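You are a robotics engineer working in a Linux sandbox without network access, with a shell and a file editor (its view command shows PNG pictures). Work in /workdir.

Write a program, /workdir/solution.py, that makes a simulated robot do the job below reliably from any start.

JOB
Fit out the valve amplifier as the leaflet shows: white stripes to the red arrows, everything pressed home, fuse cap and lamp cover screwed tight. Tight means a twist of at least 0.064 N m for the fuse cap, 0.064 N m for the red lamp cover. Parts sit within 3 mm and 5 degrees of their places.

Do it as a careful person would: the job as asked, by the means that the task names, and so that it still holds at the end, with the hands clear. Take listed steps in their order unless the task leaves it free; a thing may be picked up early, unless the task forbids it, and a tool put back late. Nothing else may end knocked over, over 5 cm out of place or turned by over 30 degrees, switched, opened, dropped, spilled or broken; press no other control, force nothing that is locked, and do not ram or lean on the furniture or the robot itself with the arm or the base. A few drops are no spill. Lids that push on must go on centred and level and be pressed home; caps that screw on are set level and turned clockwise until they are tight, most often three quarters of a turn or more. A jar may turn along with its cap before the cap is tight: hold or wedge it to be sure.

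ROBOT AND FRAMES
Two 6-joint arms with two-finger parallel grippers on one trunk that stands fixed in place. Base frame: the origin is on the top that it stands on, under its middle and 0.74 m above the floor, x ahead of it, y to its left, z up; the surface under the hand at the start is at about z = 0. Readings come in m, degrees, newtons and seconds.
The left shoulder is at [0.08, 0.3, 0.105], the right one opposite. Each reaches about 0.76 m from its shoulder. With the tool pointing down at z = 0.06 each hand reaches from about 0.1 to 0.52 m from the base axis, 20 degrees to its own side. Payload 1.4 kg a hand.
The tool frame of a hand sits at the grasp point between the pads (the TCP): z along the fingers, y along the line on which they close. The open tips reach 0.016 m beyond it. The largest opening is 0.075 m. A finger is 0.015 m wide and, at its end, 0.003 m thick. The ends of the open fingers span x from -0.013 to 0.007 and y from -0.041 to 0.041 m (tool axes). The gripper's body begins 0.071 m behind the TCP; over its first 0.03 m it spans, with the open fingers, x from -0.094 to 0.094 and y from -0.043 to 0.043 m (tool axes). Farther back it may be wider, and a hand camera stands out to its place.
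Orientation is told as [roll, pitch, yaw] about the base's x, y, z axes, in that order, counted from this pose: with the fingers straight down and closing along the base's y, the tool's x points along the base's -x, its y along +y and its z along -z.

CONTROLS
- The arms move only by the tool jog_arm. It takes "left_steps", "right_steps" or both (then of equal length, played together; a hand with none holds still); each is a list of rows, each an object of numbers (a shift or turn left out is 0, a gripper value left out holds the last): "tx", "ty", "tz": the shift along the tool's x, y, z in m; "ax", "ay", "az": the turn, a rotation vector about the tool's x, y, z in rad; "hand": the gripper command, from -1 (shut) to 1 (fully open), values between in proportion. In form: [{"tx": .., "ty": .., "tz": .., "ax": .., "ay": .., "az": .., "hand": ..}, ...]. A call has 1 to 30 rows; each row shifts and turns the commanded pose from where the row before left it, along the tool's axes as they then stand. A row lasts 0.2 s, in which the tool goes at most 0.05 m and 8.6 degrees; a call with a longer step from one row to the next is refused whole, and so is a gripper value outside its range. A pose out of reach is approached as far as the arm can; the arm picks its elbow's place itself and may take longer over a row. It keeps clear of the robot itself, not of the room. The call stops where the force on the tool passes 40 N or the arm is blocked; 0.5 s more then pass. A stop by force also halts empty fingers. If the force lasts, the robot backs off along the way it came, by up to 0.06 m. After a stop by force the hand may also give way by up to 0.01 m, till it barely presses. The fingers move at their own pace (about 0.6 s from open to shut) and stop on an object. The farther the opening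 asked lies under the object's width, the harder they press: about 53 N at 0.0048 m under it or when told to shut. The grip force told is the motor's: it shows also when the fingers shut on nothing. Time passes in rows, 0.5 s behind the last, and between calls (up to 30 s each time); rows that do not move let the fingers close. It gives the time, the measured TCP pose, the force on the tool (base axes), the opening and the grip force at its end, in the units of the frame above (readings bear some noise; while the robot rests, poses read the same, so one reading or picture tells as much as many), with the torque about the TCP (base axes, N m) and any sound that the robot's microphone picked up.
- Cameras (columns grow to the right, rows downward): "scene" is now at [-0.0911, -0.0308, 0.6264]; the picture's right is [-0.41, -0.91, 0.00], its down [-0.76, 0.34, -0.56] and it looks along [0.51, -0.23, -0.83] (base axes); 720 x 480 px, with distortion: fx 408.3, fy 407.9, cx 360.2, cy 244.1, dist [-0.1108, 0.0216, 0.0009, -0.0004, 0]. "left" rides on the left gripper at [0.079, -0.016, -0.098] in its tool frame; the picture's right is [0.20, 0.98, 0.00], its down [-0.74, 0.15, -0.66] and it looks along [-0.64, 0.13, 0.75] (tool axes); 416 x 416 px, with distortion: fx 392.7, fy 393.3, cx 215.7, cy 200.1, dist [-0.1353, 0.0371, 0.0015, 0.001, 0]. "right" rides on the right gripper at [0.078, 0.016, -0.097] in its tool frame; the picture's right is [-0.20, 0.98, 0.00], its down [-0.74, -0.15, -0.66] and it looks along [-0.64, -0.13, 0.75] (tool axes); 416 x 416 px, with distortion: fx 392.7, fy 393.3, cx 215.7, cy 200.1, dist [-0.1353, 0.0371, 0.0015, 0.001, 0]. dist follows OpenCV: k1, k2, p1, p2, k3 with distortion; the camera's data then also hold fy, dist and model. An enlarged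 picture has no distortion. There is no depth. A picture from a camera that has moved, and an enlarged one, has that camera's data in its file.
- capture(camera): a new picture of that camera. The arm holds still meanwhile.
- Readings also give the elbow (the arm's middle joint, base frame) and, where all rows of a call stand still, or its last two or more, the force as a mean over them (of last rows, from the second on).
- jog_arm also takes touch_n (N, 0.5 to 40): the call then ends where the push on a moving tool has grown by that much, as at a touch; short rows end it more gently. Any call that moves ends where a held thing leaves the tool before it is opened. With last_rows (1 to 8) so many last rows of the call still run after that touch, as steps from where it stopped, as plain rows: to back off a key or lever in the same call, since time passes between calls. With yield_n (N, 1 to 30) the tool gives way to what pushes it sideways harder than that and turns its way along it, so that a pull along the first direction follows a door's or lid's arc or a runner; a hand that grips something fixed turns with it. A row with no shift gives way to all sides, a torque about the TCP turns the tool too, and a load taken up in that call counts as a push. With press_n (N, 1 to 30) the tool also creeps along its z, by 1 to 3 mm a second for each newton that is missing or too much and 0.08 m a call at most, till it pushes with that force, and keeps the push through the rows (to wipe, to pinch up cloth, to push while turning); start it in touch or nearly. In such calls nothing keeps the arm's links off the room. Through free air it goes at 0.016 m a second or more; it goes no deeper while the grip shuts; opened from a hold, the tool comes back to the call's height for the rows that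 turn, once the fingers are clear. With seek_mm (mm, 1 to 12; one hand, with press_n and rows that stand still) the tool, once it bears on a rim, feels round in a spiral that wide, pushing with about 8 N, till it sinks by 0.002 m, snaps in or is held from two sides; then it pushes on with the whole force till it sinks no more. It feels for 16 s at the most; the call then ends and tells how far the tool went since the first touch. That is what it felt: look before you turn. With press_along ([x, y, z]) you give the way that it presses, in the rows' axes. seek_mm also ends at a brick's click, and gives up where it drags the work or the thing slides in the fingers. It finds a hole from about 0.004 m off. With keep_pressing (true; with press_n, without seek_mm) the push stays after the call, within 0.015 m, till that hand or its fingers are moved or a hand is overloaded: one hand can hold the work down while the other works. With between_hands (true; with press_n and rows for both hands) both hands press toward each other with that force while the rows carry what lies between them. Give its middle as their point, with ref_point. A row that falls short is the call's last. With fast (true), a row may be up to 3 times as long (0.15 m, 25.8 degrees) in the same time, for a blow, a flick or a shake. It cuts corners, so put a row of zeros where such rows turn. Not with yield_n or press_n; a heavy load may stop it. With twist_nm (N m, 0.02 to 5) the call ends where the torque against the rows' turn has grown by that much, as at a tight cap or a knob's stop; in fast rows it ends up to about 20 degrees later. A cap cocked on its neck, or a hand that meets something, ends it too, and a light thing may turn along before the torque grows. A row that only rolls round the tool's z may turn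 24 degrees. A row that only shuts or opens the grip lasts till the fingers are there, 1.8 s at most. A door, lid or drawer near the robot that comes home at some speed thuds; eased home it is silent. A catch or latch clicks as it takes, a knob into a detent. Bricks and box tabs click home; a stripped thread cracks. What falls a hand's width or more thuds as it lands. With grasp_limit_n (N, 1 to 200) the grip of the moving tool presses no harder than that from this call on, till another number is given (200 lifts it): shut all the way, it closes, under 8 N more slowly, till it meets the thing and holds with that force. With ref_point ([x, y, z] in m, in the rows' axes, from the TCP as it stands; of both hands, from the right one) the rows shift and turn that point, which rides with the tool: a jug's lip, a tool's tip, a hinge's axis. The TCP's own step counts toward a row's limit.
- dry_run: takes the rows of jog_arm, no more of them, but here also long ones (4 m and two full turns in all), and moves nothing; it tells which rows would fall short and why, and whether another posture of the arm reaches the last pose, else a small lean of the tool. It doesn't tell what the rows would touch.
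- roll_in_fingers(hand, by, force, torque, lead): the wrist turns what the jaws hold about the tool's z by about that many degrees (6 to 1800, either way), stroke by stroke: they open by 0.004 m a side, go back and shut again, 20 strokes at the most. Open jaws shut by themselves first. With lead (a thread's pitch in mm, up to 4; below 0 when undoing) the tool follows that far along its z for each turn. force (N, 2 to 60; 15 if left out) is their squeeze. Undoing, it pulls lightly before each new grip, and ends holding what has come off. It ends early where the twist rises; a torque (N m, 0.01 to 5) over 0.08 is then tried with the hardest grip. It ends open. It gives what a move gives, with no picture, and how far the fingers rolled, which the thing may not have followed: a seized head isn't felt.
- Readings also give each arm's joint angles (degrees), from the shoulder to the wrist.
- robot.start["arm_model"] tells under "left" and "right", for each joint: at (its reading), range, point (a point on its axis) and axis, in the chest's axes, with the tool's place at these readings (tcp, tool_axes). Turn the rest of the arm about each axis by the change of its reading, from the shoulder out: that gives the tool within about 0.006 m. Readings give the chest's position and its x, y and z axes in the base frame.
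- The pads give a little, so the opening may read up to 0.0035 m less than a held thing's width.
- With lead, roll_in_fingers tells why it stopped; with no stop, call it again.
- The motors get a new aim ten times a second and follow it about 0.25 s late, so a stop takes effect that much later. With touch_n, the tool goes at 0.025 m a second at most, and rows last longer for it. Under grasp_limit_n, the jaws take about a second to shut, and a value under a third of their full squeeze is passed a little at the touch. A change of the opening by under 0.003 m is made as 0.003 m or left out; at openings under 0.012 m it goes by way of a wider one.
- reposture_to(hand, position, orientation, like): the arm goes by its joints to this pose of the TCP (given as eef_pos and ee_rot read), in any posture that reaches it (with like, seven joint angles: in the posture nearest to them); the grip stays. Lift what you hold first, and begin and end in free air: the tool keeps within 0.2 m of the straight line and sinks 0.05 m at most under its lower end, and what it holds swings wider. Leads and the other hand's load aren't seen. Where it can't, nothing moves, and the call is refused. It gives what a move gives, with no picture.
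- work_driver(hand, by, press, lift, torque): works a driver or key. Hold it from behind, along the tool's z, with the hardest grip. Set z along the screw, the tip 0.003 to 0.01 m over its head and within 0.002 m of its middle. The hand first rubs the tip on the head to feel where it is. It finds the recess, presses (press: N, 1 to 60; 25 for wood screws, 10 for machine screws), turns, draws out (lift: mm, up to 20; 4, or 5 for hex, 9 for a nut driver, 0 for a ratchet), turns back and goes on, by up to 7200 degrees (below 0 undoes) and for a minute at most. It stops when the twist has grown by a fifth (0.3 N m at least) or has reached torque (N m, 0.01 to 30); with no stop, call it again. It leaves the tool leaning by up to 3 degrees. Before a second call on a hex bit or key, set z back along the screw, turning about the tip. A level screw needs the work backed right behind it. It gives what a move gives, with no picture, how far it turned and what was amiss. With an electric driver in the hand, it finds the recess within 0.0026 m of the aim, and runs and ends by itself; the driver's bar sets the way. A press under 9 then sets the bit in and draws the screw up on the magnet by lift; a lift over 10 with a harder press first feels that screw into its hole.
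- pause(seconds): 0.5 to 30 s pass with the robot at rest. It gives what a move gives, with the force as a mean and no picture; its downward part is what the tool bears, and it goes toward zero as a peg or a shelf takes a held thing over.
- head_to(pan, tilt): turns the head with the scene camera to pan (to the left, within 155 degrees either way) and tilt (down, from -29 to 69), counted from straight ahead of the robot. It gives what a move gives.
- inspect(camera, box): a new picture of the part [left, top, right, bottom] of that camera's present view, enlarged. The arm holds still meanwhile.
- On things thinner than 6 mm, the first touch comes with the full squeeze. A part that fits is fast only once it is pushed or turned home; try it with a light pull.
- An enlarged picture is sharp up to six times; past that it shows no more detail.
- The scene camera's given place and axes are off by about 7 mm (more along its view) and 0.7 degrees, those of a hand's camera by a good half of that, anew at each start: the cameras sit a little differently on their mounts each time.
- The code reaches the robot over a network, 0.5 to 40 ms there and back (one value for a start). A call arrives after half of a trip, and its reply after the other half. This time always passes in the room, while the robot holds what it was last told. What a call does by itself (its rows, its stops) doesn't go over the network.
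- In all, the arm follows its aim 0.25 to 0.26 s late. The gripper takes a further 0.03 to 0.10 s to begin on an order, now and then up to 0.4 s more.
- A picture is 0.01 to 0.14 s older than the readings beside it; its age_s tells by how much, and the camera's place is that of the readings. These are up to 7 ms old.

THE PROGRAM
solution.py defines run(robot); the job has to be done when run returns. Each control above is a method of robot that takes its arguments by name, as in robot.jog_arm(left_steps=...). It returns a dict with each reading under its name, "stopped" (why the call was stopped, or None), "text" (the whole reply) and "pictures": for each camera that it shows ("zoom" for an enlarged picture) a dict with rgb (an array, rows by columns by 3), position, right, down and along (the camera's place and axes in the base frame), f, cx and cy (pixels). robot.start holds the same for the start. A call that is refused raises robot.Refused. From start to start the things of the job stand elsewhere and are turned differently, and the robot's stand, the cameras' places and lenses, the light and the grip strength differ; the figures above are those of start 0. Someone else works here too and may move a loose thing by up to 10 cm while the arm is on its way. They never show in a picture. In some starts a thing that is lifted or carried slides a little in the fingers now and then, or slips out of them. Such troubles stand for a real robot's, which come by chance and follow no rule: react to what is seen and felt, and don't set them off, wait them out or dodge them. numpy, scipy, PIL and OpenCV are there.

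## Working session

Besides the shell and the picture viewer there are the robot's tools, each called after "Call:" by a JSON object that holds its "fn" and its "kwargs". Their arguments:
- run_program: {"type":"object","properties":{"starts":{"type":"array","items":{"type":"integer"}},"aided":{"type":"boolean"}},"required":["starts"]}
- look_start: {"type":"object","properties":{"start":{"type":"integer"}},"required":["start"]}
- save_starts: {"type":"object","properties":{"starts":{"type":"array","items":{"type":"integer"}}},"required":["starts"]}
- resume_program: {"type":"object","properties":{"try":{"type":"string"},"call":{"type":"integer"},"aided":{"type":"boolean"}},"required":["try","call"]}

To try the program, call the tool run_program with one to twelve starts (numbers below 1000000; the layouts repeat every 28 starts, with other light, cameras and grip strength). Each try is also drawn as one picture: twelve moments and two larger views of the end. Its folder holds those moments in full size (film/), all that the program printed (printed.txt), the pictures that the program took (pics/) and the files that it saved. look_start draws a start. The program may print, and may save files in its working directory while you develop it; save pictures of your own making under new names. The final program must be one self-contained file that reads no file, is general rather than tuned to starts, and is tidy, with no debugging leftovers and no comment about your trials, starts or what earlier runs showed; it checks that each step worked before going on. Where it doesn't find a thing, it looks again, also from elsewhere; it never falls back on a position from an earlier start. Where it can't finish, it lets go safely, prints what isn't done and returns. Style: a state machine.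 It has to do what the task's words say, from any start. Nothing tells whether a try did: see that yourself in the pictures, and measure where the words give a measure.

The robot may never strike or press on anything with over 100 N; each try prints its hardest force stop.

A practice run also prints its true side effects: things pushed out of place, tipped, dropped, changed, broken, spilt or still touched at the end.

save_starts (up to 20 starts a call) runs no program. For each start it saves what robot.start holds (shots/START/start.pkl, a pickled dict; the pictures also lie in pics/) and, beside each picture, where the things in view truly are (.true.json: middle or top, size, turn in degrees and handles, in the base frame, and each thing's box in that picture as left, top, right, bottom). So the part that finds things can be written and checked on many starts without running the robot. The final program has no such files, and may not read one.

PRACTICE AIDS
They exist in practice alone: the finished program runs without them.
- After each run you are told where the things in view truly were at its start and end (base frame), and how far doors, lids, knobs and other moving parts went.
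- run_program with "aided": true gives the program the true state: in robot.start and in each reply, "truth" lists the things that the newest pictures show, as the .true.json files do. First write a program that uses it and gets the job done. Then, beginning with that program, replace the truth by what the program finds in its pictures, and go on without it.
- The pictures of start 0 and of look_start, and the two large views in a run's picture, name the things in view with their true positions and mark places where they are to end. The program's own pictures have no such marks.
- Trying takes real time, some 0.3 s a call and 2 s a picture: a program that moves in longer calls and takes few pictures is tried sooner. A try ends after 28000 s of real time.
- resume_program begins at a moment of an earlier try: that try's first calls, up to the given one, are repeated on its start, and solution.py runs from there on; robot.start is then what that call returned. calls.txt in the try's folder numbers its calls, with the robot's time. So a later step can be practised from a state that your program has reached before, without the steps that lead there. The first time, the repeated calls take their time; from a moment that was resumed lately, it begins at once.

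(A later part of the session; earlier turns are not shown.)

Call:
{"fn": "run_program", "kwargs": {"starts": [0,1,2,3,4,5,6,7]}}

```text
start 0: the program ran to its end; ended at 26 s after 15 calls; force stops 0; side effects: none; picture: runs/004_start0/film.png
truly, at the start (base frame, m): white fuse middle [0.283, -0.529, 0.024], turned -86.0 degrees; pilot bulb middle [0.181, -0.356, 0.013], turned -17.0 degrees; tall valve middle [0.213, -0.066, 0.015], turned 26.0 degrees; tall valve middle [0.15, 0.044, 0.015], turned -47.0 degrees; rectifier valve middle [0.391, 0.041, 0.063], turned -90.0 degrees; blue capacitor middle [0.541, 0.01, 0.017], turned -58.0 degrees; blue capacitor middle [0.465, -0.098, 0.016], turned -145.0 degrees; short valve middle [0.126, -0.209, 0.014], turned -171.0 degrees; short valve middle [0.487, -0.154, 0.014], turned -94.0 degrees; short valve middle [0.475, -0.213, 0.014], turned 36.0 degrees; valve shield middle [0.474, -0.571, 0.025], turned -74.0 degrees; valve shield middle [0.344, -0.703, 0.018], turned -149.0 degrees; valve shield middle [0.166, -0.663, 0.018], turned 175.0 degrees; fuse cap middle [0.609, -0.657, 0.009], turned 76.0 degrees; cream knob middle [0.433, -0.689, 0.009], turned 165.0 degrees; cream knob middle [0.19, -0.559, 0.009], turned -74.0 degrees
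truly, at the end (base frame, m): tall valve middle [0.213, -0.066, 0.015], turned 26.0 degrees; tall valve middle [0.15, 0.044, 0.015], turned -47.0 degrees; rectifier valve middle [0.391, 0.041, 0.063], turned -90.0 degrees; blue capacitor middle [0.541, 0.01, 0.017], turned -58.0 degrees; blue capacitor middle [0.465, -0.098, 0.016], turned -145.0 degrees; short valve middle [0.126, -0.209, 0.014], turned -171.0 degrees; short valve middle [0.487, -0.154, 0.014], turned -94.0 degrees; short valve middle [0.475, -0.213, 0.014], turned 36.0 degrees; valve shield middle [0.474, -0.571, 0.025], turned -74.0 degrees; valve shield middle [0.344, -0.703, 0.018], turned -149.0 degrees; valve shield middle [0.166, -0.663, 0.018], turned 175.0 degrees; cream knob middle [0.433, -0.689, 0.009], turned 165.0 degrees; cream knob middle [0.19, -0.559, 0.009], turned -74.0 degrees; cream knob middle [0.392, -0.563, 0.017], turned 74.0 degrees; red t-shirt middle [0.44, 0.229, 0.028], its own corners (two of the hem, then the upper outer ends) [[0.377, 0.247, 0.002], [0.406, 0.16, 0.002], [0.436, 0.133, 0.001], [0.396, 0.311, 0.001]], the middle of its top edge [0.539, 0.208, 0.002], 20% lying open; valve rack middle [0.36, 0.01, 0.011], turned -90.0 degrees
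342]
right_eef_pos: [0.0835, -0.6429, 0.1179]
right_ee_rot: [0.0, 0.3, -0.7]
right_contact_force: [0.3, -0.4, 0.2]
right_ft_torque: [-0.02, -0.03, 0.0]
right_width: 0.075
right_grasp_force: 0.1
right_joint angles: [-78.8, 17.2, 0.0, 86.3, 76.5, 90.3, -78.1]
right_elbow: [0.0789, -0.3958, 0.3568]
left joints allow a turn about the tool's z of: [120.0, -120.0]
chest position: [-0.0001, -0.0, 0.1049]
chest axes: [[1.0, 0.0, 0.0], [0.0, 1.0, 0.0], [0.0, 0.0, 1.0]]
head pan, tilt: [-24.0, 56.2] ['stopped', 'text', 'clock', 'left_eef_pos', 'left_ee_rot', 'left_contact_force', 'left_ft_torque', 'left_width', 'left_grasp_force', 'left_joint angles', 'left_elbow', 'right_eef_pos', 'right_ee_rot', 'right_contact_force', 'right_ft_torque', 'right_width', 'right_grasp_force', 'right_joint angles', 'right_elbow', "left joints allow a turn about the tool's z of", 'chest position', 'chest axes', 'head pan, tilt', 'pictures'] []
head 28.99337124824524
clock: 15.4
left_eef_pos: [0.398, 0.2973, 0.1332]
left_ee_rot: [-0.2, 0.9, 0.0]
left_contact_force: [-1.7, -0.2, -0.2]
left_ft_torque: [-0.01, -0.04, -0.01]
left_width: 0.075
left_grasp_force: 0.1
left_joint angles: [0.3, 25.9, 0.0, 70.9, 84.0, 89.8, 0.3]
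left_elbow: [0.195, 0.299, 0.342]
right_eef_pos: [0.0835, -0.6429, 0.1179]
right_ee_rot: [0.0, 0.3, -0.7]
right_contact_force: [0.4, -0.4, 0.5]
right_ft_torque: [0.0, -0.01, 0.01]
right_width: 0.075
right_grasp_force: 0.0
right_joint angles: [-78.8, 17.2, 0.0, 86.3, 76.5, 90.3, -78.1]
right_elbow: [0.0789, -0.3958, 0.3568]
chest position: [-0.0001, -0.0, 0.1049]
chest axes: [[1.0, 0.0, 0.0], [0.0, 1.0, 0.0], [0.0, 0.0, 1.0]]
head pan, tilt: [20.0, 45.0] ['stopped', 'text', 'clock', 'left_eef_pos', 'left_ee_rot', 'left_contact_force', 'left_ft_torque', 'left_width', 'left_grasp_force', 'left_joint angles', 'left_elbow', 'right_eef_pos', 'right_ee_rot', 'right_contact_force', 'right_ft_torque', 'right_width', 'right_grasp_force', 'right_joint angles', 'right_elbow', 'chest position', 'chest axes', 'head pan, tilt', 'pictures'] []
pause 36.76221966743469
{'stopped': None, 'text': 'left hand would fall short: row 1, 2 (row 1: joint 4 at its end (1 is at the shoulder); short by 0.086 m and 0.0 degrees; no clear posture reaches the last pose from here)', 'left hand would fall short': 'row 1, 2 (row 1: joint 4 at its end (1 is at the shoulder); short by 0.086 m and 0.0 degrees; no clear posture reaches the last pose from here)', 'pictures': {}} 37.24398350715637
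1798177672.353679

start 1: the program ran to its end; ended at 26 s after 15 calls; force stops 0; side effects: none; picture: runs/004_start1/film.png
truly, at the start (base frame, m): white fuse middle [0.268, -0.538, 0.024], turned -90.0 degrees; tall valve middle [0.533, 0.03, 0.015], turned -57.0 degrees; tall valve middle [0.157, 0.087, 0.015], turned -118.0 degrees; rectifier valve middle [0.512, -0.041, 0.018], turned -169.0 degrees; blue capacitor middle [0.347, 0.122, 0.017], turned 86.0 degrees; blue capacitor middle [0.483, -0.178, 0.017], turned -32.0 degrees; short valve middle [0.171, -0.176, 0.014], turned 6.0 degrees; short valve middle [0.122, -0.045, 0.014], turned 176.0 degrees; short valve middle [0.055, -0.114, 0.014], turned -87.0 degrees; valve shield middle [0.58, -0.596, 0.017], turned -179.0 degrees; valve shield middle [0.419, -0.601, 0.026], turned -160.0 degrees; valve shield middle [0.484, -0.266, 0.018], turned 77.0 degrees; fuse cap middle [0.606, -0.634, 0.009], turned 49.0 degrees; red lamp cover middle [0.325, -0.543, 0.016], turned 108.0 degrees; cream knob middle [0.144, -0.321, 0.009], turned 171.0 degrees; cream knob middle [0.329, -0.702, 0.009], turned 132.0 degrees
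truly, at the end (base frame, m): white fuse middle [0.268, -0.538, 0.024], turned -90.0 degrees; tall valve middle [0.533, 0.03, 0.015], turned -57.0 degrees; tall valve middle [0.157, 0.087, 0.015], turned -118.0 degrees; rectifier valve middle [0.512, -0.041, 0.018], turned -169.0 degrees; blue capacitor middle [0.347, 0.122, 0.017], turned 86.0 degrees; blue capacitor middle [0.483, -0.178, 0.017], turned -32.0 degrees; short valve middle [0.171, -0.176, 0.014], turned 6.0 degrees; short valve middle [0.122, -0.045, 0.014], turned 176.0 degrees; short valve middle [0.055, -0.114, 0.014], turned -87.0 degrees; valve shield middle [0.58, -0.596, 0.017], turned -179.0 degrees; valve shield middle [0.419, -0.601, 0.026], turned -160.0 degrees; valve shield middle [0.484, -0.266, 0.018], turned 77.0 degrees; fuse cap middle [0.606, -0.634, 0.009], turned 49.0 degrees; red lamp cover middle [0.325, -0.543, 0.016], turned 108.0 degrees; cream knob middle [0.144, -0.321, 0.009], turned 171.0 degrees; cream knob middle [0.329, -0.702, 0.009], turned 132.0 degrees
99, 0.343]
right_eef_pos: [0.1868, -0.6278, 0.119]
right_ee_rot: [-0.5, 0.2, -0.3]
right_contact_force: [0.2, 0.3, -0.2]
right_ft_torque: [0.0, 0.01, -0.02]
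right_width: 0.0749
right_grasp_force: 0.2
right_joint angles: [-62.3, 21.4, 0.0, 80.4, 77.8, 90.5, -61.9]
right_elbow: [0.114, -0.4032, 0.3509]
left joints allow a turn about the tool's z of: [120.0, -120.0]
chest position: [0.0, 0.0002, 0.105]
chest axes: [[1.0, 0.0, 0.0], [0.0, 1.0, 0.0], [0.0, 0.0, 1.0]]
head pan, tilt: [-24.5, 61.4] ['stopped', 'text', 'clock', 'left_eef_pos', 'left_ee_rot', 'left_contact_force', 'left_ft_torque', 'left_width', 'left_grasp_force', 'left_joint angles', 'left_elbow', 'right_eef_pos', 'right_ee_rot', 'right_contact_force', 'right_ft_torque', 'right_width', 'right_grasp_force', 'right_joint angles', 'right_elbow', "left joints allow a turn about the tool's z of", 'chest position', 'chest axes', 'head pan, tilt', 'pictures'] []
head 21.797255516052246
clock: 15.2
left_eef_pos: [0.3985, 0.2969, 0.1316]
left_ee_rot: [-0.4, 0.7, 0.2]
left_contact_force: [-2.1, 0.1, -1.1]
left_ft_torque: [0.02, 0.0, 0.01]
left_width: 0.0749
left_grasp_force: 0.1
left_joint angles: [0.3, 25.8, 0.0, 71.5, 83.4, 89.6, 0.4]
left_elbow: [0.195, 0.299, 0.343]
right_eef_pos: [0.1868, -0.6278, 0.119]
right_ee_rot: [-0.5, 0.2, -0.3]
right_contact_force: [0.6, 0.6, 0.3]
right_ft_torque: [-0.01, 0.03, -0.01]
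right_width: 0.0749
right_grasp_force: 0.1
right_joint angles: [-62.3, 21.4, 0.0, 80.4, 77.8, 90.5, -61.9]
right_elbow: [0.114, -0.4032, 0.3509]
chest position: [0.0, 0.0002, 0.105]
chest axes: [[1.0, 0.0, 0.0], [0.0, 1.0, 0.0], [0.0, 0.0, 1.0]]
head pan, tilt: [20.0, 44.9] ['stopped', 'text', 'clock', 'left_eef_pos', 'left_ee_rot', 'left_contact_force', 'left_ft_torque', 'left_width', 'left_grasp_force', 'left_joint angles', 'left_elbow', 'right_eef_pos', 'right_ee_rot', 'right_contact_force', 'right_ft_torque', 'right_width', 'right_grasp_force', 'right_joint angles', 'right_elbow', 'chest position', 'chest axes', 'head pan, tilt', 'pictures'] []
pause 37.36514329910278
{'stopped': None, 'text': 'left hand would fall short: row 1, 2 (row 1: joint 4 at its end (1 is at the shoulder); short by 0.083 m and 0.0 degrees; no clear posture reaches the last pose from here)', 'left hand would fall short': 'row 1, 2 (row 1: joint 4 at its end (1 is at the shoulder); short by 0.083 m and 0.0 degrees; no clear posture reaches the last pose from here)', 'pictures': {}} 38.093579053878784
1798177710.0659208

start 2: the program ran to its end; ended at 26 s after 15 calls; force stops 0; side effects: none; picture: runs/004_start2/film.png
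truly, at the start (base frame, m): white fuse middle [0.268, -0.188, 0.024], turned -90.0 degrees; pilot bulb middle [0.397, -0.225, 0.021], turned 85.0 degrees; tall valve middle [0.161, 0.404, 0.015], turned 171.0 degrees; tall valve middle [0.391, 0.329, 0.058], turned -90.0 degrees; rectifier valve middle [0.204, 0.466, 0.017], turned 93.0 degrees; blue capacitor middle [0.514, 0.323, 0.017], turned -17.0 degrees; blue capacitor middle [0.47, 0.249, 0.017], turned 152.0 degrees; short valve middle [0.206, 0.201, 0.014], turned -166.0 degrees; short valve middle [0.136, 0.022, 0.014], turned 166.0 degrees; short valve middle [0.573, 0.398, 0.014], turned 95.0 degrees; valve shield middle [0.549, -0.231, 0.018], turned -41.0 degrees; valve shield middle [0.472, -0.112, 0.018], turned -27.0 degrees; valve shield middle [0.049, -0.149, 0.018], turned 138.0 degrees; fuse cap middle [0.145, -0.227, 0.009], turned 176.0 degrees; red lamp cover middle [0.281, -0.217, 0.016], turned 15.0 degrees; cream knob middle [0.439, -0.354, 0.009], turned -171.0 degrees
truly, at the end (base frame, m): white fuse middle [0.268, -0.188, 0.024], turned -90.0 degrees; pilot bulb middle [0.397, -0.225, 0.021], turned 85.0 degrees; tall valve middle [0.161, 0.404, 0.015], turned 171.0 degrees; tall valve middle [0.391, 0.329, 0.058], turned -90.0 degrees; rectifier valve middle [0.204, 0.466, 0.017], turned 93.0 degrees; blue capacitor middle [0.514, 0.323, 0.017], turned -17.0 degrees; blue capacitor middle [0.47, 0.249, 0.017], turned 152.0 degrees; short valve middle [0.206, 0.201, 0.014], turned -166.0 degrees; short valve middle [0.136, 0.022, 0.014], turned 166.0 degrees; short valve middle [0.573, 0.398, 0.014], turned 95.0 degrees; valve shield middle [0.549, -0.231, 0.018], turned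 -41.0 degrees; valve shield middle [0.472, -0.112, 0.018], turned -27.0 degrees; valve shield middle [0.049, -0.149, 0.018], turned 138.0 degrees; fuse cap middle [0.145, -0.227, 0.009], turned 176.0 degrees; red lamp cover middle [0.281, -0.217, 0.016], turned 15.0 degrees; cream knob middle [0.439, -0.354, 0.009], turned -171.0 degrees
.1959, 0.2989, 0.3419]
right_eef_pos: [0.398, -0.2962, 0.1211]
right_ee_rot: [0.4, 1.7, 0.1]
right_contact_force: [-0.1, 0.0, -0.6]
right_ft_torque: [0.0, 0.02, -0.01]
right_width: 0.0751
right_grasp_force: 0.2
right_joint angles: [0.4, 26.3, 0.0, 73.3, 82.0, 89.6, 0.3]
right_elbow: [0.197, -0.2989, 0.3419]
left joints allow a turn about the tool's z of: [120.0, -120.0]
chest position: [0.0, -0.0, 0.105]
chest axes: [[1.0, 0.0, 0.0], [0.0, 1.0, 0.0], [0.0, 0.0, 1.0]]
head pan, tilt: [12.3, 64.3] ['stopped', 'text', 'clock', 'left_eef_pos', 'left_ee_rot', 'left_contact_force', 'left_ft_torque', 'left_width', 'left_grasp_force', 'left_joint angles', 'left_elbow', 'right_eef_pos', 'right_ee_rot', 'right_contact_force', 'right_ft_torque', 'right_width', 'right_grasp_force', 'right_joint angles', 'right_elbow', "left joints allow a turn about the tool's z of", 'chest position', 'chest axes', 'head pan, tilt', 'pictures'] []
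head 18.83118510246277
clock: 15.2
left_eef_pos: [0.399, 0.2964, 0.1434]
left_ee_rot: [-0.2, 0.5, 0.0]
left_contact_force: [-1.8, -0.1, -1.1]
left_ft_torque: [0.04, -0.04, 0.03]
left_width: 0.0751
left_grasp_force: 0.0
left_joint angles: [0.5, 26.1, 0.0, 68.2, 86.2, 89.8, 0.4]
left_elbow: [0.1959, 0.2989, 0.3419]
right_eef_pos: [0.398, -0.2962, 0.1211]
right_ee_rot: [0.4, 1.7, 0.1]
right_contact_force: [0.1, -0.1, -0.6]
right_ft_torque: [0.0, 0.01, -0.03]
right_width: 0.0751
right_grasp_force: 0.1
right_joint angles: [0.4, 26.3, 0.0, 73.3, 82.0, 89.6, 0.3]
right_elbow: [0.197, -0.2989, 0.3419]
chest position: [0.0, -0.0, 0.105]
chest axes: [[1.0, 0.0, 0.0], [0.0, 1.0, 0.0], [0.0, 0.0, 1.0]]
head pan, tilt: [19.9, 45.1] ['stopped', 'text', 'clock', 'left_eef_pos', 'left_ee_rot', 'left_contact_force', 'left_ft_torque', 'left_width', 'left_grasp_force', 'left_joint angles', 'left_elbow', 'right_eef_pos', 'right_ee_rot', 'right_contact_force', 'right_ft_torque', 'right_width', 'right_grasp_force', 'right_joint angles', 'right_elbow', 'chest position', 'chest axes', 'head pan, tilt', 'pictures'] []
pause 31.110596179962158
{'stopped': None, 'text': 'left hand would fall short: row 1, 2 (row 1: joint 4 at its end (1 is at the shoulder); short by 0.096 m and 0.0 degrees; no clear posture reaches the last pose from here)', 'left hand would fall short': 'row 1, 2 (row 1: joint 4 at its end (1 is at the shoulder); short by 0.096 m and 0.0 degrees; no clear posture reaches the last pose from here)', 'pictures': {}} 31.745248794555664
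1798177705.258778

start 3: the program ran to its end; ended at 26 s after 15 calls; force stops 0; side effects: none; picture: runs/004_start3/film.png
truly, at the start (base frame, m): white fuse middle [0.26, -0.547, 0.024], turned -90.0 degrees; tall valve middle [0.106, 0.072, 0.015], turned -155.0 degrees; tall valve middle [0.482, -0.093, 0.018], turned -125.0 degrees; rectifier valve middle [0.099, -0.116, 0.017], turned -66.0 degrees; blue capacitor middle [0.467, -0.244, 0.016], turned 149.0 degrees; blue capacitor middle [0.293, 0.099, 0.017], turned -101.0 degrees; short valve middle [0.204, -0.108, 0.014], turned -11.0 degrees; short valve middle [0.191, -0.36, 0.014], turned -99.0 degrees; short valve middle [0.611, 0.027, 0.014], turned 152.0 degrees; valve shield middle [0.466, -0.567, 0.026], turned -160.0 degrees; valve shield middle [0.608, -0.597, 0.018], turned -132.0 degrees; valve shield middle [0.06, -0.503, 0.018], turned 128.0 degrees; fuse cap middle [0.211, -0.724, 0.009], turned 178.0 degrees; cream knob middle [0.525, -0.541, 0.009], turned -136.0 degrees; cream knob middle [0.442, -0.614, 0.017], turned 119.0 degrees; cream knob middle [0.4, -0.648, 0.017], turned -3.0 degrees
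truly, at the end (base frame, m): white fuse middle [0.26, -0.547, 0.024], turned -90.0 degrees; tall valve middle [0.106, 0.072, 0.015], turned -155.0 degrees; tall valve middle [0.482, -0.093, 0.018], turned -125.0 degrees; rectifier valve middle [0.099, -0.116, 0.017], turned -66.0 degrees; blue capacitor middle [0.467, -0.244, 0.016], turned 149.0 degrees; blue capacitor middle [0.293, 0.099, 0.017], turned -101.0 degrees; short valve middle [0.204, -0.108, 0.014], turned -11.0 degrees; short valve middle [0.191, -0.36, 0.014], turned -99.0 degrees; short valve middle [0.611, 0.027, 0.014], turned 152.0 degrees; valve shield middle [0.466, -0.567, 0.026], turned -160.0 degrees; valve shield middle [0.608, -0.597, 0.018], turned -132.0 degrees; fuse cap middle [0.211, -0.724, 0.009], turned 178.0 degrees; cream knob middle [0.525, -0.541, 0.009], turned -136.0 degrees; cream knob middle [0.442, -0.614, 0.017], turned 119.0 degrees; cream knob middle [0.4, -0.648, 0.017], turned -3.0 degrees; red t-shirt middle [0.44, 0.229, 0.028], its own corners (two of the hem, then the upper outer ends) [[0.377, 0.247, 0.002], [0.406, 0.16, 0.002], [0.436, 0.133, 0.001], [0.396, 0.311, 0.001]], the middle of its top edge [0.539, 0.208, 0.002], 20% lying open
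os: [0.19, -0.6299, 0.1217]
right_ee_rot: [-1.6, -1.0, -0.3]
right_contact_force: [-0.3, 0.4, 0.8]
right_ft_torque: [-0.02, -0.02, 0.0]
right_width: 0.0751
right_grasp_force: 0.1
right_joint angles: [-62.3, 20.7, 0.0, 80.6, 76.8, 89.8, -62.0]
right_elbow: [0.1131, -0.4002, 0.3519]
left joints allow a turn about the tool's z of: [120.0, -120.0]
chest position: [-0.0001, -0.0002, 0.1049]
chest axes: [[1.0, 0.0, 0.0], [0.0, 1.0, 0.0], [0.0, 0.0, 1.0]]
head pan, tilt: [-35.8, 60.5] ['stopped', 'text', 'clock', 'left_eef_pos', 'left_ee_rot', 'left_contact_force', 'left_ft_torque', 'left_width', 'left_grasp_force', 'left_joint angles', 'left_elbow', 'right_eef_pos', 'right_ee_rot', 'right_contact_force', 'right_ft_torque', 'right_width', 'right_grasp_force', 'right_joint angles', 'right_elbow', "left joints allow a turn about the tool's z of", 'chest position', 'chest axes', 'head pan, tilt', 'pictures'] []
head 23.833662748336792
clock: 15.8
left_eef_pos: [0.3983, 0.2966, 0.1297]
left_ee_rot: [-0.3, 0.8, 0.1]
left_contact_force: [-0.8, -0.6, -0.4]
left_ft_torque: [-0.02, -0.03, -0.03]
left_width: 0.0751
left_grasp_force: 0.0
left_joint angles: [0.4, 25.8, 0.0, 72.0, 83.1, 89.7, 0.5]
left_elbow: [0.1949, 0.2989, 0.3432]
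right_eef_pos: [0.19, -0.6299, 0.1217]
right_ee_rot: [-1.6, -1.0, -0.3]
right_contact_force: [0.4, -0.7, -0.2]
right_ft_torque: [0.03, 0.0, 0.01]
right_width: 0.0751
right_grasp_force: 0.1
right_joint angles: [-62.3, 20.7, 0.0, 80.6, 76.8, 89.8, -62.0]
right_elbow: [0.1131, -0.4002, 0.3519]
chest position: [-0.0001, -0.0002, 0.1049]
chest axes: [[1.0, 0.0, 0.0], [0.0, 1.0, 0.0], [0.0, 0.0, 1.0]]
head pan, tilt: [19.9, 45.0] ['stopped', 'text', 'clock', 'left_eef_pos', 'left_ee_rot', 'left_contact_force', 'left_ft_torque', 'left_width', 'left_grasp_force', 'left_joint angles', 'left_elbow', 'right_eef_pos', 'right_ee_rot', 'right_contact_force', 'right_ft_torque', 'right_width', 'right_grasp_force', 'right_joint angles', 'right_elbow', 'chest position', 'chest axes', 'head pan, tilt', 'pictures'] []
pause 38.87182331085205
{'stopped': None, 'text': 'left hand would fall short: row 1, 2 (row 1: joint 4 at its end (1 is at the shoulder); short by 0.082 m and 0.0 degrees; no clear posture reaches the last pose from here)', 'left hand would fall short': 'row 1, 2 (row 1: joint 4 at its end (1 is at the shoulder); short by 0.082 m and 0.0 degrees; no clear posture reaches the last pose from here)', 'pictures': {}} 39.490155935287476
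1798177713.4653835

start 4: the program ran to its end; ended at 26 s after 15 calls; force stops 0; side effects: none; picture: runs/004_start4/film.png
truly, at the start (base frame, m): white fuse middle [0.268, -0.338, 0.024], turned -90.0 degrees; tall valve middle [0.242, 0.317, 0.015], turned 75.0 degrees; tall valve middle [0.391, 0.179, 0.058], turned -90.0 degrees; rectifier valve middle [0.152, -0.003, 0.017], turned 77.0 degrees; blue capacitor middle [0.542, 0.299, 0.017], turned 40.0 degrees; blue capacitor middle [0.484, 0.081, 0.016], turned -121.0 degrees; short valve middle [0.157, 0.156, 0.014], turned -141.0 degrees; short valve middle [0.477, 0.036, 0.014], turned -117.0 degrees; short valve middle [0.568, 0.19, 0.014], turned 21.0 degrees; valve shield middle [0.217, -0.225, 0.018], turned -174.0 degrees; valve shield middle [0.443, -0.517, 0.018], turned -42.0 degrees; valve shield middle [0.551, -0.402, 0.018], turned 106.0 degrees; red lamp cover middle [0.341, -0.298, 0.013], turned 91.0 degrees; cream knob middle [0.369, -0.507, 0.009], turned 46.0 degrees; cream knob middle [0.137, -0.215, 0.009], turned 85.0 degrees; cream knob middle [0.485, -0.282, 0.009], turned 18.0 degrees
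truly, at the end (base frame, m): white fuse middle [0.268, -0.338, 0.024], turned -90.0 degrees; tall valve middle [0.242, 0.317, 0.015], turned 75.0 degrees; tall valve middle [0.391, 0.179, 0.058], turned -90.0 degrees; rectifier valve middle [0.152, -0.003, 0.017], turned 77.0 degrees; blue capacitor middle [0.542, 0.299, 0.017], turned 40.0 degrees; blue capacitor middle [0.484, 0.081, 0.016], turned -121.0 degrees; short valve middle [0.157, 0.156, 0.014], turned -141.0 degrees; short valve middle [0.477, 0.036, 0.014], turned -117.0 degrees; short valve middle [0.568, 0.19, 0.014], turned 21.0 degrees; valve shield middle [0.217, -0.225, 0.018], turned -174.0 degrees; valve shield middle [0.443, -0.517, 0.018], turned -42.0 degrees; valve shield middle [0.551, -0.402, 0.018], turned 106.0 degrees; red lamp cover middle [0.341, -0.298, 0.013], turned 91.0 degrees; cream knob middle [0.369, -0.507, 0.009], turned 46.0 degrees; cream knob middle [0.137, -0.215, 0.009], turned 85.0 degrees; cream knob middle [0.485, -0.282, 0.009], turned 18.0 degrees
963, 0.2989, 0.3421]
right_eef_pos: [0.3069, -0.2968, 0.1251]
right_ee_rot: [0.3, 1.0, 0.0]
right_contact_force: [0.6, 0.1, 0.3]
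right_ft_torque: [0.0, -0.01, 0.01]
right_width: 0.075
right_grasp_force: 0.0
right_joint angles: [0.5, 5.0, 0.0, 99.5, 76.5, 89.7, 0.5]
right_elbow: [0.103, -0.2999, 0.3679]
left joints allow a turn about the tool's z of: [120.0, -120.0]
chest position: [0.0001, 0.0001, 0.105]
chest axes: [[1.0, 0.0, 0.0], [0.0, 1.0, 0.0], [0.0, 0.0, 1.0]]
head pan, tilt: [-10.9, 52.4] ['stopped', 'text', 'clock', 'left_eef_pos', 'left_ee_rot', 'left_contact_force', 'left_ft_torque', 'left_width', 'left_grasp_force', 'left_joint angles', 'left_elbow', 'right_eef_pos', 'right_ee_rot', 'right_contact_force', 'right_ft_torque', 'right_width', 'right_grasp_force', 'right_joint angles', 'right_elbow', "left joints allow a turn about the tool's z of", 'chest position', 'chest axes', 'head pan, tilt', 'pictures'] []
head 24.06309962272644
clock: 15.1
left_eef_pos: [0.3968, 0.296, 0.14]
left_ee_rot: [-0.4, 1.2, -0.1]
left_contact_force: [-2.7, -0.6, -0.6]
left_ft_torque: [0.03, -0.07, 0.0]
left_width: 0.075
left_grasp_force: 0.1
left_joint angles: [0.4, 26.1, 0.0, 69.1, 85.9, 89.6, 0.3]
left_elbow: [0.1963, 0.2989, 0.3421]
right_eef_pos: [0.3069, -0.2968, 0.1251]
right_ee_rot: [0.3, 1.0, 0.0]
right_contact_force: [-0.3, 0.2, 0.2]
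right_ft_torque: [0.03, -0.05, 0.01]
right_width: 0.075
right_grasp_force: 0.1
right_joint angles: [0.5, 5.0, 0.0, 99.5, 76.5, 89.7, 0.5]
right_elbow: [0.103, -0.2999, 0.3679]
chest position: [0.0001, 0.0001, 0.105]
chest axes: [[1.0, 0.0, 0.0], [0.0, 1.0, 0.0], [0.0, 0.0, 1.0]]
head pan, tilt: [20.0, 45.0] ['stopped', 'text', 'clock', 'left_eef_pos', 'left_ee_rot', 'left_contact_force', 'left_ft_torque', 'left_width', 'left_grasp_force', 'left_joint angles', 'left_elbow', 'right_eef_pos', 'right_ee_rot', 'right_contact_force', 'right_ft_torque', 'right_width', 'right_grasp_force', 'right_joint angles', 'right_elbow', 'chest position', 'chest axes', 'head pan, tilt', 'pictures'] []
pause 36.01664900779724
{'stopped': None, 'text': 'left hand would fall short: row 1, 2 (row 1: joint 4 at its end (1 is at the shoulder); short by 0.092 m and 0.0 degrees; no clear posture reaches the last pose from here)', 'left hand would fall short': 'row 1, 2 (row 1: joint 4 at its end (1 is at the shoulder); short by 0.092 m and 0.0 degrees; no clear posture reaches the last pose from here)', 'pictures': {}} 36.69863200187683
1798177705.479669

start 5: the program ran to its end; ended at 26 s after 15 calls; force stops 0; side effects: none; picture: runs/004_start5/film.png
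truly, at the start (base frame, m): pilot bulb middle [0.286, -0.493, 0.021], turned -128.0 degrees; tall valve middle [0.425, 0.078, 0.017], turned 157.0 degrees; tall valve middle [0.164, 0.035, 0.015], turned -37.0 degrees; rectifier valve middle [0.122, -0.035, 0.017], turned -109.0 degrees; blue capacitor middle [0.025, 0.109, 0.017], turned 66.0 degrees; blue capacitor middle [0.521, 0.143, 0.017], turned 162.0 degrees; short valve middle [0.43, -0.094, 0.014], turned 165.0 degrees; short valve middle [0.133, 0.219, 0.014], turned 1.0 degrees; short valve middle [0.145, -0.178, 0.014], turned 89.0 degrees; valve shield middle [0.05, -0.154, 0.018], turned -47.0 degrees; valve shield middle [0.528, -0.408, 0.018], turned -93.0 degrees; valve shield middle [0.433, -0.235, 0.018], turned 59.0 degrees; red lamp cover middle [0.284, -0.392, 0.017], turned 103.0 degrees; cream knob middle [0.26, -0.599, 0.009], turned -32.0 degrees; cream knob middle [0.336, -0.45, 0.017], turned 179.0 degrees; cream knob middle [0.378, -0.573, 0.009], turned -67.0 degrees
truly, at the end (base frame, m): white fuse middle [0.208, -0.383, 0.024], turned -93.0 degrees; pilot bulb middle [0.286, -0.493, 0.021], turned -128.0 degrees; tall valve middle [0.425, 0.078, 0.017], turned 157.0 degrees; tall valve middle [0.164, 0.035, 0.015], turned -37.0 degrees; rectifier valve middle [0.122, -0.035, 0.017], turned -109.0 degrees; blue capacitor middle [0.025, 0.109, 0.017], turned 66.0 degrees; blue capacitor middle [0.521, 0.143, 0.017], turned 162.0 degrees; short valve middle [0.43, -0.094, 0.014], turned 165.0 degrees; short valve middle [0.133, 0.219, 0.014], turned 1.0 degrees; short valve middle [0.145, -0.178, 0.014], turned 89.0 degrees; valve shield middle [0.05, -0.154, 0.018], turned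 -47.0 degrees; valve shield middle [0.528, -0.408, 0.018], turned -93.0 degrees; valve shield middle [0.433, -0.235, 0.018], turned 59.0 degrees; fuse cap middle [0.134, -0.352, 0.009], turned -57.0 degrees; red lamp cover middle [0.284, -0.392, 0.017], turned 103.0 degrees; cream knob middle [0.26, -0.599, 0.009], turned -32.0 degrees
ght_eef_pos: [0.1602, -0.5423, 0.1214]
right_ee_rot: [-1.0, 0.0, -0.1]
right_contact_force: [0.4, -0.5, -0.7]
right_ft_torque: [0.0, -0.01, -0.05]
right_width: 0.0751
right_grasp_force: 0.1
right_joint angles: [-59.0, 1.4, 0.0, 104.0, 73.7, 90.5, -58.9]
right_elbow: [0.074, -0.322, 0.3688]
left joints allow a turn about the tool's z of: [120.0, -120.0]
chest position: [0.0002, 0.0001, 0.105]
chest axes: [[1.0, 0.0, 0.0], [0.0, 1.0, 0.0], [0.0, 0.0, 1.0]]
head pan, tilt: [-28.6, 67.2] ['stopped', 'text', 'clock', 'left_eef_pos', 'left_ee_rot', 'left_contact_force', 'left_ft_torque', 'left_width', 'left_grasp_force', 'left_joint angles', 'left_elbow', 'right_eef_pos', 'right_ee_rot', 'right_contact_force', 'right_ft_torque', 'right_width', 'right_grasp_force', 'right_joint angles', 'right_elbow', "left joints allow a turn about the tool's z of", 'chest position', 'chest axes', 'head pan, tilt', 'pictures'] []
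head 27.359432458877563
clock: 15.2
left_eef_pos: [0.3993, 0.2962, 0.1355]
left_ee_rot: [-0.4, 0.4, 0.1]
left_contact_force: [-1.5, 0.0, -0.8]
left_ft_torque: [-0.03, -0.04, 0.01]
left_width: 0.0751
left_grasp_force: 0.1
left_joint angles: [0.4, 25.9, 0.0, 70.4, 84.2, 89.6, 0.5]
left_elbow: [0.195, 0.299, 0.3431]
right_eef_pos: [0.1602, -0.5423, 0.1214]
right_ee_rot: [-1.0, 0.0, -0.1]
right_contact_force: [-0.5, -0.8, 0.2]
right_ft_torque: [-0.04, -0.02, 0.01]
right_width: 0.0751
right_grasp_force: 0.1
right_joint angles: [-59.0, 1.4, 0.0, 104.0, 73.7, 90.5, -58.9]
right_elbow: [0.074, -0.322, 0.3688]
chest position: [0.0002, 0.0001, 0.105]
chest axes: [[1.0, 0.0, 0.0], [0.0, 1.0, 0.0], [0.0, 0.0, 1.0]]
head pan, tilt: [20.0, 45.0] ['stopped', 'text', 'clock', 'left_eef_pos', 'left_ee_rot', 'left_contact_force', 'left_ft_torque', 'left_width', 'left_grasp_force', 'left_joint angles', 'left_elbow', 'right_eef_pos', 'right_ee_rot', 'right_contact_force', 'right_ft_torque', 'right_width', 'right_grasp_force', 'right_joint angles', 'right_elbow', 'chest position', 'chest axes', 'head pan, tilt', 'pictures'] []
pause 37.67818760871887
{'stopped': None, 'text': 'left hand would fall short: row 1, 2 (row 1: joint 4 at its end (1 is at the shoulder); short by 0.086 m and 0.0 degrees; no clear posture reaches the last pose from here)', 'left hand would fall short': 'row 1, 2 (row 1: joint 4 at its end (1 is at the shoulder); short by 0.086 m and 0.0 degrees; no clear posture reaches the last pose from here)', 'pictures': {}} 38.15408444404602
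1798177669.7101023

start 6: the program ran to its end; ended at 26 s after 15 calls; force stops 0; side effects: none; picture: runs/004_start6/film.png
truly, at the start (base frame, m): white fuse middle [0.268, -0.538, 0.024], turned -90.0 degrees; pilot bulb middle [0.434, -0.58, 0.021], turned -157.0 degrees; tall valve middle [0.161, -0.134, 0.015], turned -167.0 degrees; tall valve middle [0.385, -0.032, 0.058], turned -91.0 degrees; rectifier valve middle [0.386, 0.03, 0.063], turned -91.0 degrees; blue capacitor middle [0.483, -0.253, 0.017], turned -47.0 degrees; blue capacitor middle [0.13, -0.017, 0.017], turned -107.0 degrees; short valve middle [0.551, 0.014, 0.014], turned -53.0 degrees; short valve middle [0.134, -0.232, 0.014], turned -10.0 degrees; short valve middle [0.211, -0.229, 0.014], turned 105.0 degrees; valve shield middle [0.395, -0.675, 0.021], turned -139.0 degrees; valve shield middle [0.157, -0.481, 0.018], turned 146.0 degrees; valve shield middle [0.536, -0.576, 0.018], turned -63.0 degrees; fuse cap middle [0.483, -0.529, 0.017], turned 174.0 degrees; cream knob middle [0.388, -0.565, 0.017], turned -76.0 degrees; cream knob middle [0.071, -0.488, 0.009], turned -134.0 degrees
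truly, at the end (base frame, m): pilot bulb middle [0.434, -0.58, 0.021], turned -157.0 degrees; tall valve middle [0.161, -0.134, 0.015], turned -167.0 degrees; tall valve middle [0.385, -0.032, 0.058], turned -91.0 degrees; rectifier valve middle [0.386, 0.03, 0.063], turned -91.0 degrees; blue capacitor middle [0.483, -0.253, 0.017], turned -47.0 degrees; blue capacitor middle [0.13, -0.017, 0.017], turned -107.0 degrees; short valve middle [0.551, 0.014, 0.014], turned -53.0 degrees; short valve middle [0.134, -0.232, 0.014], turned -10.0 degrees; short valve middle [0.211, -0.229, 0.014], turned 105.0 degrees; valve shield middle [0.395, -0.675, 0.021], turned -139.0 degrees; valve shield middle [0.536, -0.576, 0.018], turned -63.0 degrees; fuse cap middle [0.483, -0.529, 0.017], turned 174.0 degrees; cream knob middle [0.388, -0.565, 0.017], turned -76.0 degrees; cream knob middle [0.179, -0.291, 0.009], turned -17.0 degrees; cream knob middle [0.581, -0.654, 0.009], turned 171.0 degrees; red t-shirt middle [0.44, 0.229, 0.028], its own corners (two of the hem, then the upper outer ends) [[0.377, 0.247, 0.002], [0.406, 0.16, 0.002], [0.436, 0.133, 0.001], [0.396, 0.311, 0.001]], the middle of its top edge [0.539, 0.208, 0.002], 20% lying open
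0.343]
right_eef_pos: [0.1872, -0.6269, 0.1181]
right_ee_rot: [-0.4, 0.3, -0.2]
right_contact_force: [0.3, 0.7, -0.1]
right_ft_torque: [0.02, 0.02, 0.0]
right_width: 0.075
right_grasp_force: 0.0
right_joint angles: [-62.1, 21.3, 0.0, 80.8, 77.6, 90.5, -61.9]
right_elbow: [0.1139, -0.4029, 0.351]
left joints allow a turn about the tool's z of: [120.0, -120.0]
chest position: [-0.0001, -0.0, 0.105]
chest axes: [[1.0, 0.0, 0.0], [0.0, 1.0, 0.0], [0.0, 0.0, 1.0]]
head pan, tilt: [-28.5, 55.0] ['stopped', 'text', 'clock', 'left_eef_pos', 'left_ee_rot', 'left_contact_force', 'left_ft_torque', 'left_width', 'left_grasp_force', 'left_joint angles', 'left_elbow', 'right_eef_pos', 'right_ee_rot', 'right_contact_force', 'right_ft_torque', 'right_width', 'right_grasp_force', 'right_joint angles', 'right_elbow', "left joints allow a turn about the tool's z of", 'chest position', 'chest axes', 'head pan, tilt', 'pictures'] []
head 32.672035455703735
clock: 15.5
left_eef_pos: [0.3951, 0.2962, 0.1332]
left_ee_rot: [-0.3, 1.6, 0.0]
left_contact_force: [-2.4, -0.2, -1.4]
left_ft_torque: [-0.01, 0.01, 0.0]
left_width: 0.075
left_grasp_force: 0.1
left_joint angles: [0.4, 25.9, 0.0, 71.1, 84.6, 89.7, 0.4]
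left_elbow: [0.1951, 0.299, 0.343]
right_eef_pos: [0.1872, -0.6269, 0.1181]
right_ee_rot: [-0.4, 0.3, -0.2]
right_contact_force: [-0.1, 1.7, 0.3]
right_ft_torque: [-0.02, -0.02, 0.0]
right_width: 0.075
right_grasp_force: 0.0
right_joint angles: [-62.1, 21.3, 0.0, 80.8, 77.6, 90.5, -61.9]
right_elbow: [0.1139, -0.4029, 0.351]
chest position: [-0.0001, -0.0, 0.105]
chest axes: [[1.0, 0.0, 0.0], [0.0, 1.0, 0.0], [0.0, 0.0, 1.0]]
head pan, tilt: [20.0, 45.0] ['stopped', 'text', 'clock', 'left_eef_pos', 'left_ee_rot', 'left_contact_force', 'left_ft_torque', 'left_width', 'left_grasp_force', 'left_joint angles', 'left_elbow', 'right_eef_pos', 'right_ee_rot', 'right_contact_force', 'right_ft_torque', 'right_width', 'right_grasp_force', 'right_joint angles', 'right_elbow', 'chest position', 'chest axes', 'head pan, tilt', 'pictures'] []
pause 40.339083194732666
{'stopped': None, 'text': 'left hand would fall short: row 1, 2 (row 1: joint 4 at its end (1 is at the shoulder); short by 0.088 m and 0.0 degrees; no clear posture reaches the last pose from here)', 'left hand would fall short': 'row 1, 2 (row 1: joint 4 at its end (1 is at the shoulder); short by 0.088 m and 0.0 degrees; no clear posture reaches the last pose from here)', 'pictures': {}} 40.9110164642334
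1798177672.2011685

start 7: the program ran to its end; ended at 26 s after 15 calls; force stops 0; side effects: none; picture: runs/004_start7/film.png
truly, at the start (base frame, m): white fuse middle [0.268, -0.538, 0.024], turned -90.0 degrees; pilot bulb middle [0.273, -0.69, 0.013], turned 91.0 degrees; tall valve middle [0.329, 0.041, 0.058], turned -90.0 degrees; tall valve middle [0.179, -0.14, 0.015], turned -85.0 degrees; rectifier valve middle [0.391, 0.041, 0.063], turned -90.0 degrees; blue capacitor middle [0.485, -0.263, 0.017], turned -18.0 degrees; blue capacitor middle [0.593, 0.037, 0.017], turned 170.0 degrees; short valve middle [0.169, -0.384, 0.014], turned -121.0 degrees; short valve middle [0.1, -0.017, 0.014], turned -105.0 degrees; short valve middle [0.157, 0.112, 0.014], turned -153.0 degrees; valve shield middle [0.634, -0.62, 0.018], turned -87.0 degrees; valve shield middle [0.482, -0.7, 0.018], turned 22.0 degrees; valve shield middle [0.132, -0.484, 0.018], turned -10.0 degrees; red lamp cover middle [0.436, -0.531, 0.017], turned 97.0 degrees; cream knob middle [0.487, -0.376, 0.009], turned 0.0 degrees; cream knob middle [0.172, -0.686, 0.009], turned 101.0 degrees
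truly, at the end (base frame, m): white fuse middle [0.268, -0.538, 0.024], turned -90.0 degrees; pilot bulb middle [0.273, -0.69, 0.013], turned 91.0 degrees; tall valve middle [0.329, 0.041, 0.058], turned -90.0 degrees; tall valve middle [0.179, -0.14, 0.015], turned -85.0 degrees; rectifier valve middle [0.391, 0.041, 0.063], turned -90.0 degrees; blue capacitor middle [0.485, -0.263, 0.017], turned -18.0 degrees; blue capacitor middle [0.593, 0.037, 0.017], turned 170.0 degrees; short valve middle [0.169, -0.384, 0.014], turned -121.0 degrees; short valve middle [0.1, -0.017, 0.014], turned -105.0 degrees; short valve middle [0.157, 0.112, 0.014], turned -153.0 degrees; valve shield middle [0.634, -0.62, 0.018], turned -87.0 degrees; valve shield middle [0.482, -0.7, 0.018], turned 22.0 degrees; red lamp cover middle [0.436, -0.531, 0.017], turned 97.0 degrees; cream knob middle [0.487, -0.376, 0.009], turned 0.0 degrees; cream knob middle [0.172, -0.686, 0.009], turned 101.0 degrees; cream knob middle [0.349, -0.687, 0.009], turned -131.0 degrees
ef_pos: [0.1872, -0.6298, 0.1245]
right_ee_rot: [-1.7, -0.3, -0.4]
right_contact_force: [-0.3, 0.1, 0.2]
right_ft_torque: [-0.01, 0.03, 0.0]
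right_width: 0.075
right_grasp_force: 0.0
right_joint angles: [-62.4, 20.6, 0.0, 80.2, 77.5, 90.5, -61.9]
right_elbow: [0.112, -0.3999, 0.3519]
left joints allow a turn about the tool's z of: [120.0, -120.0]
chest position: [0.0002, -0.0002, 0.105]
chest axes: [[1.0, 0.0, 0.0], [0.0, 1.0, 0.0], [0.0, 0.0, 1.0]]
head pan, tilt: [-28.6, 61.4] ['stopped', 'text', 'clock', 'left_eef_pos', 'left_ee_rot', 'left_contact_force', 'left_ft_torque', 'left_width', 'left_grasp_force', 'left_joint angles', 'left_elbow', 'right_eef_pos', 'right_ee_rot', 'right_contact_force', 'right_ft_torque', 'right_width', 'right_grasp_force', 'right_joint angles', 'right_elbow', "left joints allow a turn about the tool's z of", 'chest position', 'chest axes', 'head pan, tilt', 'pictures'] []
head 25.602333307266235
clock: 15.6
left_eef_pos: [0.3998, 0.2966, 0.1378]
left_ee_rot: [-0.3, 0.5, 0.1]
left_contact_force: [-2.1, -0.6, -1.2]
left_ft_torque: [-0.03, -0.01, -0.03]
left_width: 0.075
left_grasp_force: 0.0
left_joint angles: [0.4, 26.1, 0.0, 69.5, 84.9, 89.7, 0.5]
left_elbow: [0.1959, 0.299, 0.3421]
right_eef_pos: [0.1872, -0.6298, 0.1245]
right_ee_rot: [-1.7, -0.3, -0.4]
right_contact_force: [-1.0, 0.0, 0.2]
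right_ft_torque: [-0.04, -0.01, -0.02]
right_width: 0.075
right_grasp_force: 0.1
right_joint angles: [-62.4, 20.6, 0.0, 80.2, 77.5, 90.5, -61.9]
right_elbow: [0.112, -0.3999, 0.3519]
chest position: [0.0002, -0.0002, 0.105]
chest axes: [[1.0, 0.0, 0.0], [0.0, 1.0, 0.0], [0.0, 0.0, 1.0]]
head pan, tilt: [19.9, 45.0] ['stopped', 'text', 'clock', 'left_eef_pos', 'left_ee_rot', 'left_contact_force', 'left_ft_torque', 'left_width', 'left_grasp_force', 'left_joint angles', 'left_elbow', 'right_eef_pos', 'right_ee_rot', 'right_contact_force', 'right_ft_torque', 'right_width', 'right_grasp_force', 'right_joint angles', 'right_elbow', 'chest position', 'chest axes', 'head pan, tilt', 'pictures'] []
pause 36.62156105041504
{'stopped': None, 'text': 'left hand would fall short: row 1, 2 (row 1: joint 4 at its end (1 is at the shoulder); short by 0.089 m and 0.0 degrees; no clear posture reaches the last pose from here)', 'left hand would fall short': 'row 1, 2 (row 1: joint 4 at its end (1 is at the shoulder); short by 0.089 m and 0.0 degrees; no clear posture reaches the last pose from here)', 'pictures': {}} 37.261635065078735
1798177668.9262612
```

```bash
cd /workdir; for d in runs/004*; do head -1 $d/printed.txt; tail -1 $d/printed.txt; done; ls runs; cat runs/*start1/printed.txt
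```

```text
1798177635.109657 /workdir/runs/004_start0 2
1798177672.353679
1798177671.972313 /workdir/runs/004_start1 2
1798177710.0659208
1798177673.5134919 /workdir/runs/004_start2 2
1798177705.258778
1798177673.9751968 /workdir/runs/004_start3 2
1798177713.4653835
1798177668.7810001 /workdir/runs/004_start4 2
1798177705.479669
1798177631.5559802 /workdir/runs/004_start5 2
1798177669.7101023
1798177631.290109 /workdir/runs/004_start6 2
1798177672.2011685
1798177631.6645916 /workdir/runs/004_start7 2
1798177668.9262612
003_start0
004_start0
004_start1
004_start2
004_start3
004_start4
004_start5
004_start6
004_start7
1798177671.972313 /workdir/runs/004_start1 2
cap 1.1605587005615234
cap 1.847956895828247
cap 2.4417648315429688
capl 2.7498176097869873
capl 3.0543432235717773
capl 3.377507209777832
taken ['stopped', 'text', 'taken', 'pictures']
insl 3.6468615531921387
insl 3.974836587905884
insl 4.365665674209595
4.05 times; it has an f, cx and cy of its own ['stopped', 'text', '4.05 times; it has an f, cx and cy of its own', 'pictures'] (416, 416, 3)
jog 11.550137996673584
jog 14.962738275527954
jog 20.36314296722412
clock: 13.6
left_eef_pos: [0.3983, 0.297, 0.1316]
left_ee_rot: [-0.4, 0.7, 0.2]
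left_contact_force: [-2.3, 0.0, -2.5]
left_ft_torque: [0.0, -0.07, 0.0]
left_width: 0.0749
left_grasp_force: 0.1
left_joint angles: [0.3, 25.8, 0.0, 71.5, 83.5, 89.6, 0.4]
left_elbow: [0.195, 0.299, 0.343]
right_eef_pos: [0.1868, -0.6278, 0.119]
right_ee_rot: [-0.5, 0.2, -0.3]
right_contact_force: [0.2, 0.3, -0.2]
right_ft_torque: [0.0, 0.01, -0.02]
right_width: 0.0749
right_grasp_force: 0.2
right_joint angles: [-62.3, 21.4, 0.0, 80.4, 77.8, 90.5, -61.9]
right_elbow: [0.114, -0.4032, 0.3509]
left joints allow a turn about the tool's z of: [120.0, -120.0]
chest position: [0.0, 0.0002, 0.105]
chest axes: [[1.0, 0.0, 0.0], [0.0, 1.0, 0.0], [0.0, 0.0, 1.0]]
head pan, tilt: [-24.5, 61.4] ['stopped', 'text', 'clock', 'left_eef_pos', 'left_ee_rot', 'left_contact_force', 'left_ft_torque', 'left_width', 'left_grasp_force', 'left_joint angles', 'left_elbow', 'right_eef_pos', 'right_ee_rot', 'right_contact_force', 'right_ft_torque', 'right_width', 'right_grasp_force', 'right_joint angles', 'right_elbow', "left joints allow a turn about the tool's z of", 'chest position', 'chest axes', 'head pan, tilt', 'pictures'] []
head 21.797255516052246
clock: 15.2
left_eef_pos: [0.3985, 0.2969, 0.1316]
left_ee_rot: [-0.4, 0.7, 0.2]
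left_contact_force: [-2.1, 0.1, -1.1]
left_ft_torque: [0.02, 0.0, 0.01]
left_width: 0.0749
left_grasp_force: 0.1
left_joint angles: [0.3, 25.8, 0.0, 71.5, 83.4, 89.6, 0.4]
left_elbow: [0.195, 0.299, 0.343]
right_eef_pos: [0.1868, -0.6278, 0.119]
right_ee_rot: [-0.5, 0.2, -0.3]
right_contact_force: [0.6, 0.6, 0.3]
right_ft_torque: [-0.01, 0.03, -0.01]
right_width: 0.0749
right_grasp_force: 0.1
right_joint angles: [-62.3, 21.4, 0.0, 80.4, 77.8, 90.5, -61.9]
right_elbow: [0.114, -0.4032, 0.3509]
chest position: [0.0, 0.0002, 0.105]
chest axes: [[1.0, 0.0, 0.0], [0.0, 1.0, 0.0], [0.0, 0.0, 1.0]]
head pan, tilt: [20.0, 44.9] ['stopped', 'text', 'clock', 'left_eef_pos', 'left_ee_rot', 'left_contact_force', 'left_ft_torque', 'left_width', 'left_grasp_force', 'left_joint angles', 'left_elbow', 'right_eef_pos', 'right_ee_rot', 'right_contact_force', 'right_ft_torque', 'right_width', 'right_grasp_force', 'right_joint angles', 'right_elbow', 'chest position', 'chest axes', 'head pan, tilt', 'pictures'] []
pause 37.36514329910278
{'stopped': None, 'text': 'left hand would fall short: row 1, 2 (row 1: joint 4 at its end (1 is at the shoulder); short by 0.083 m and 0.0 degrees; no clear posture reaches the last pose from here)', 'left hand would fall short': 'row 1, 2 (row 1: joint 4 at its end (1 is at the shoulder); short by 0.083 m and 0.0 degrees; no clear posture reaches the last pose from here)', 'pictures': {}} 38.093579053878784
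1798177710.0659208
```

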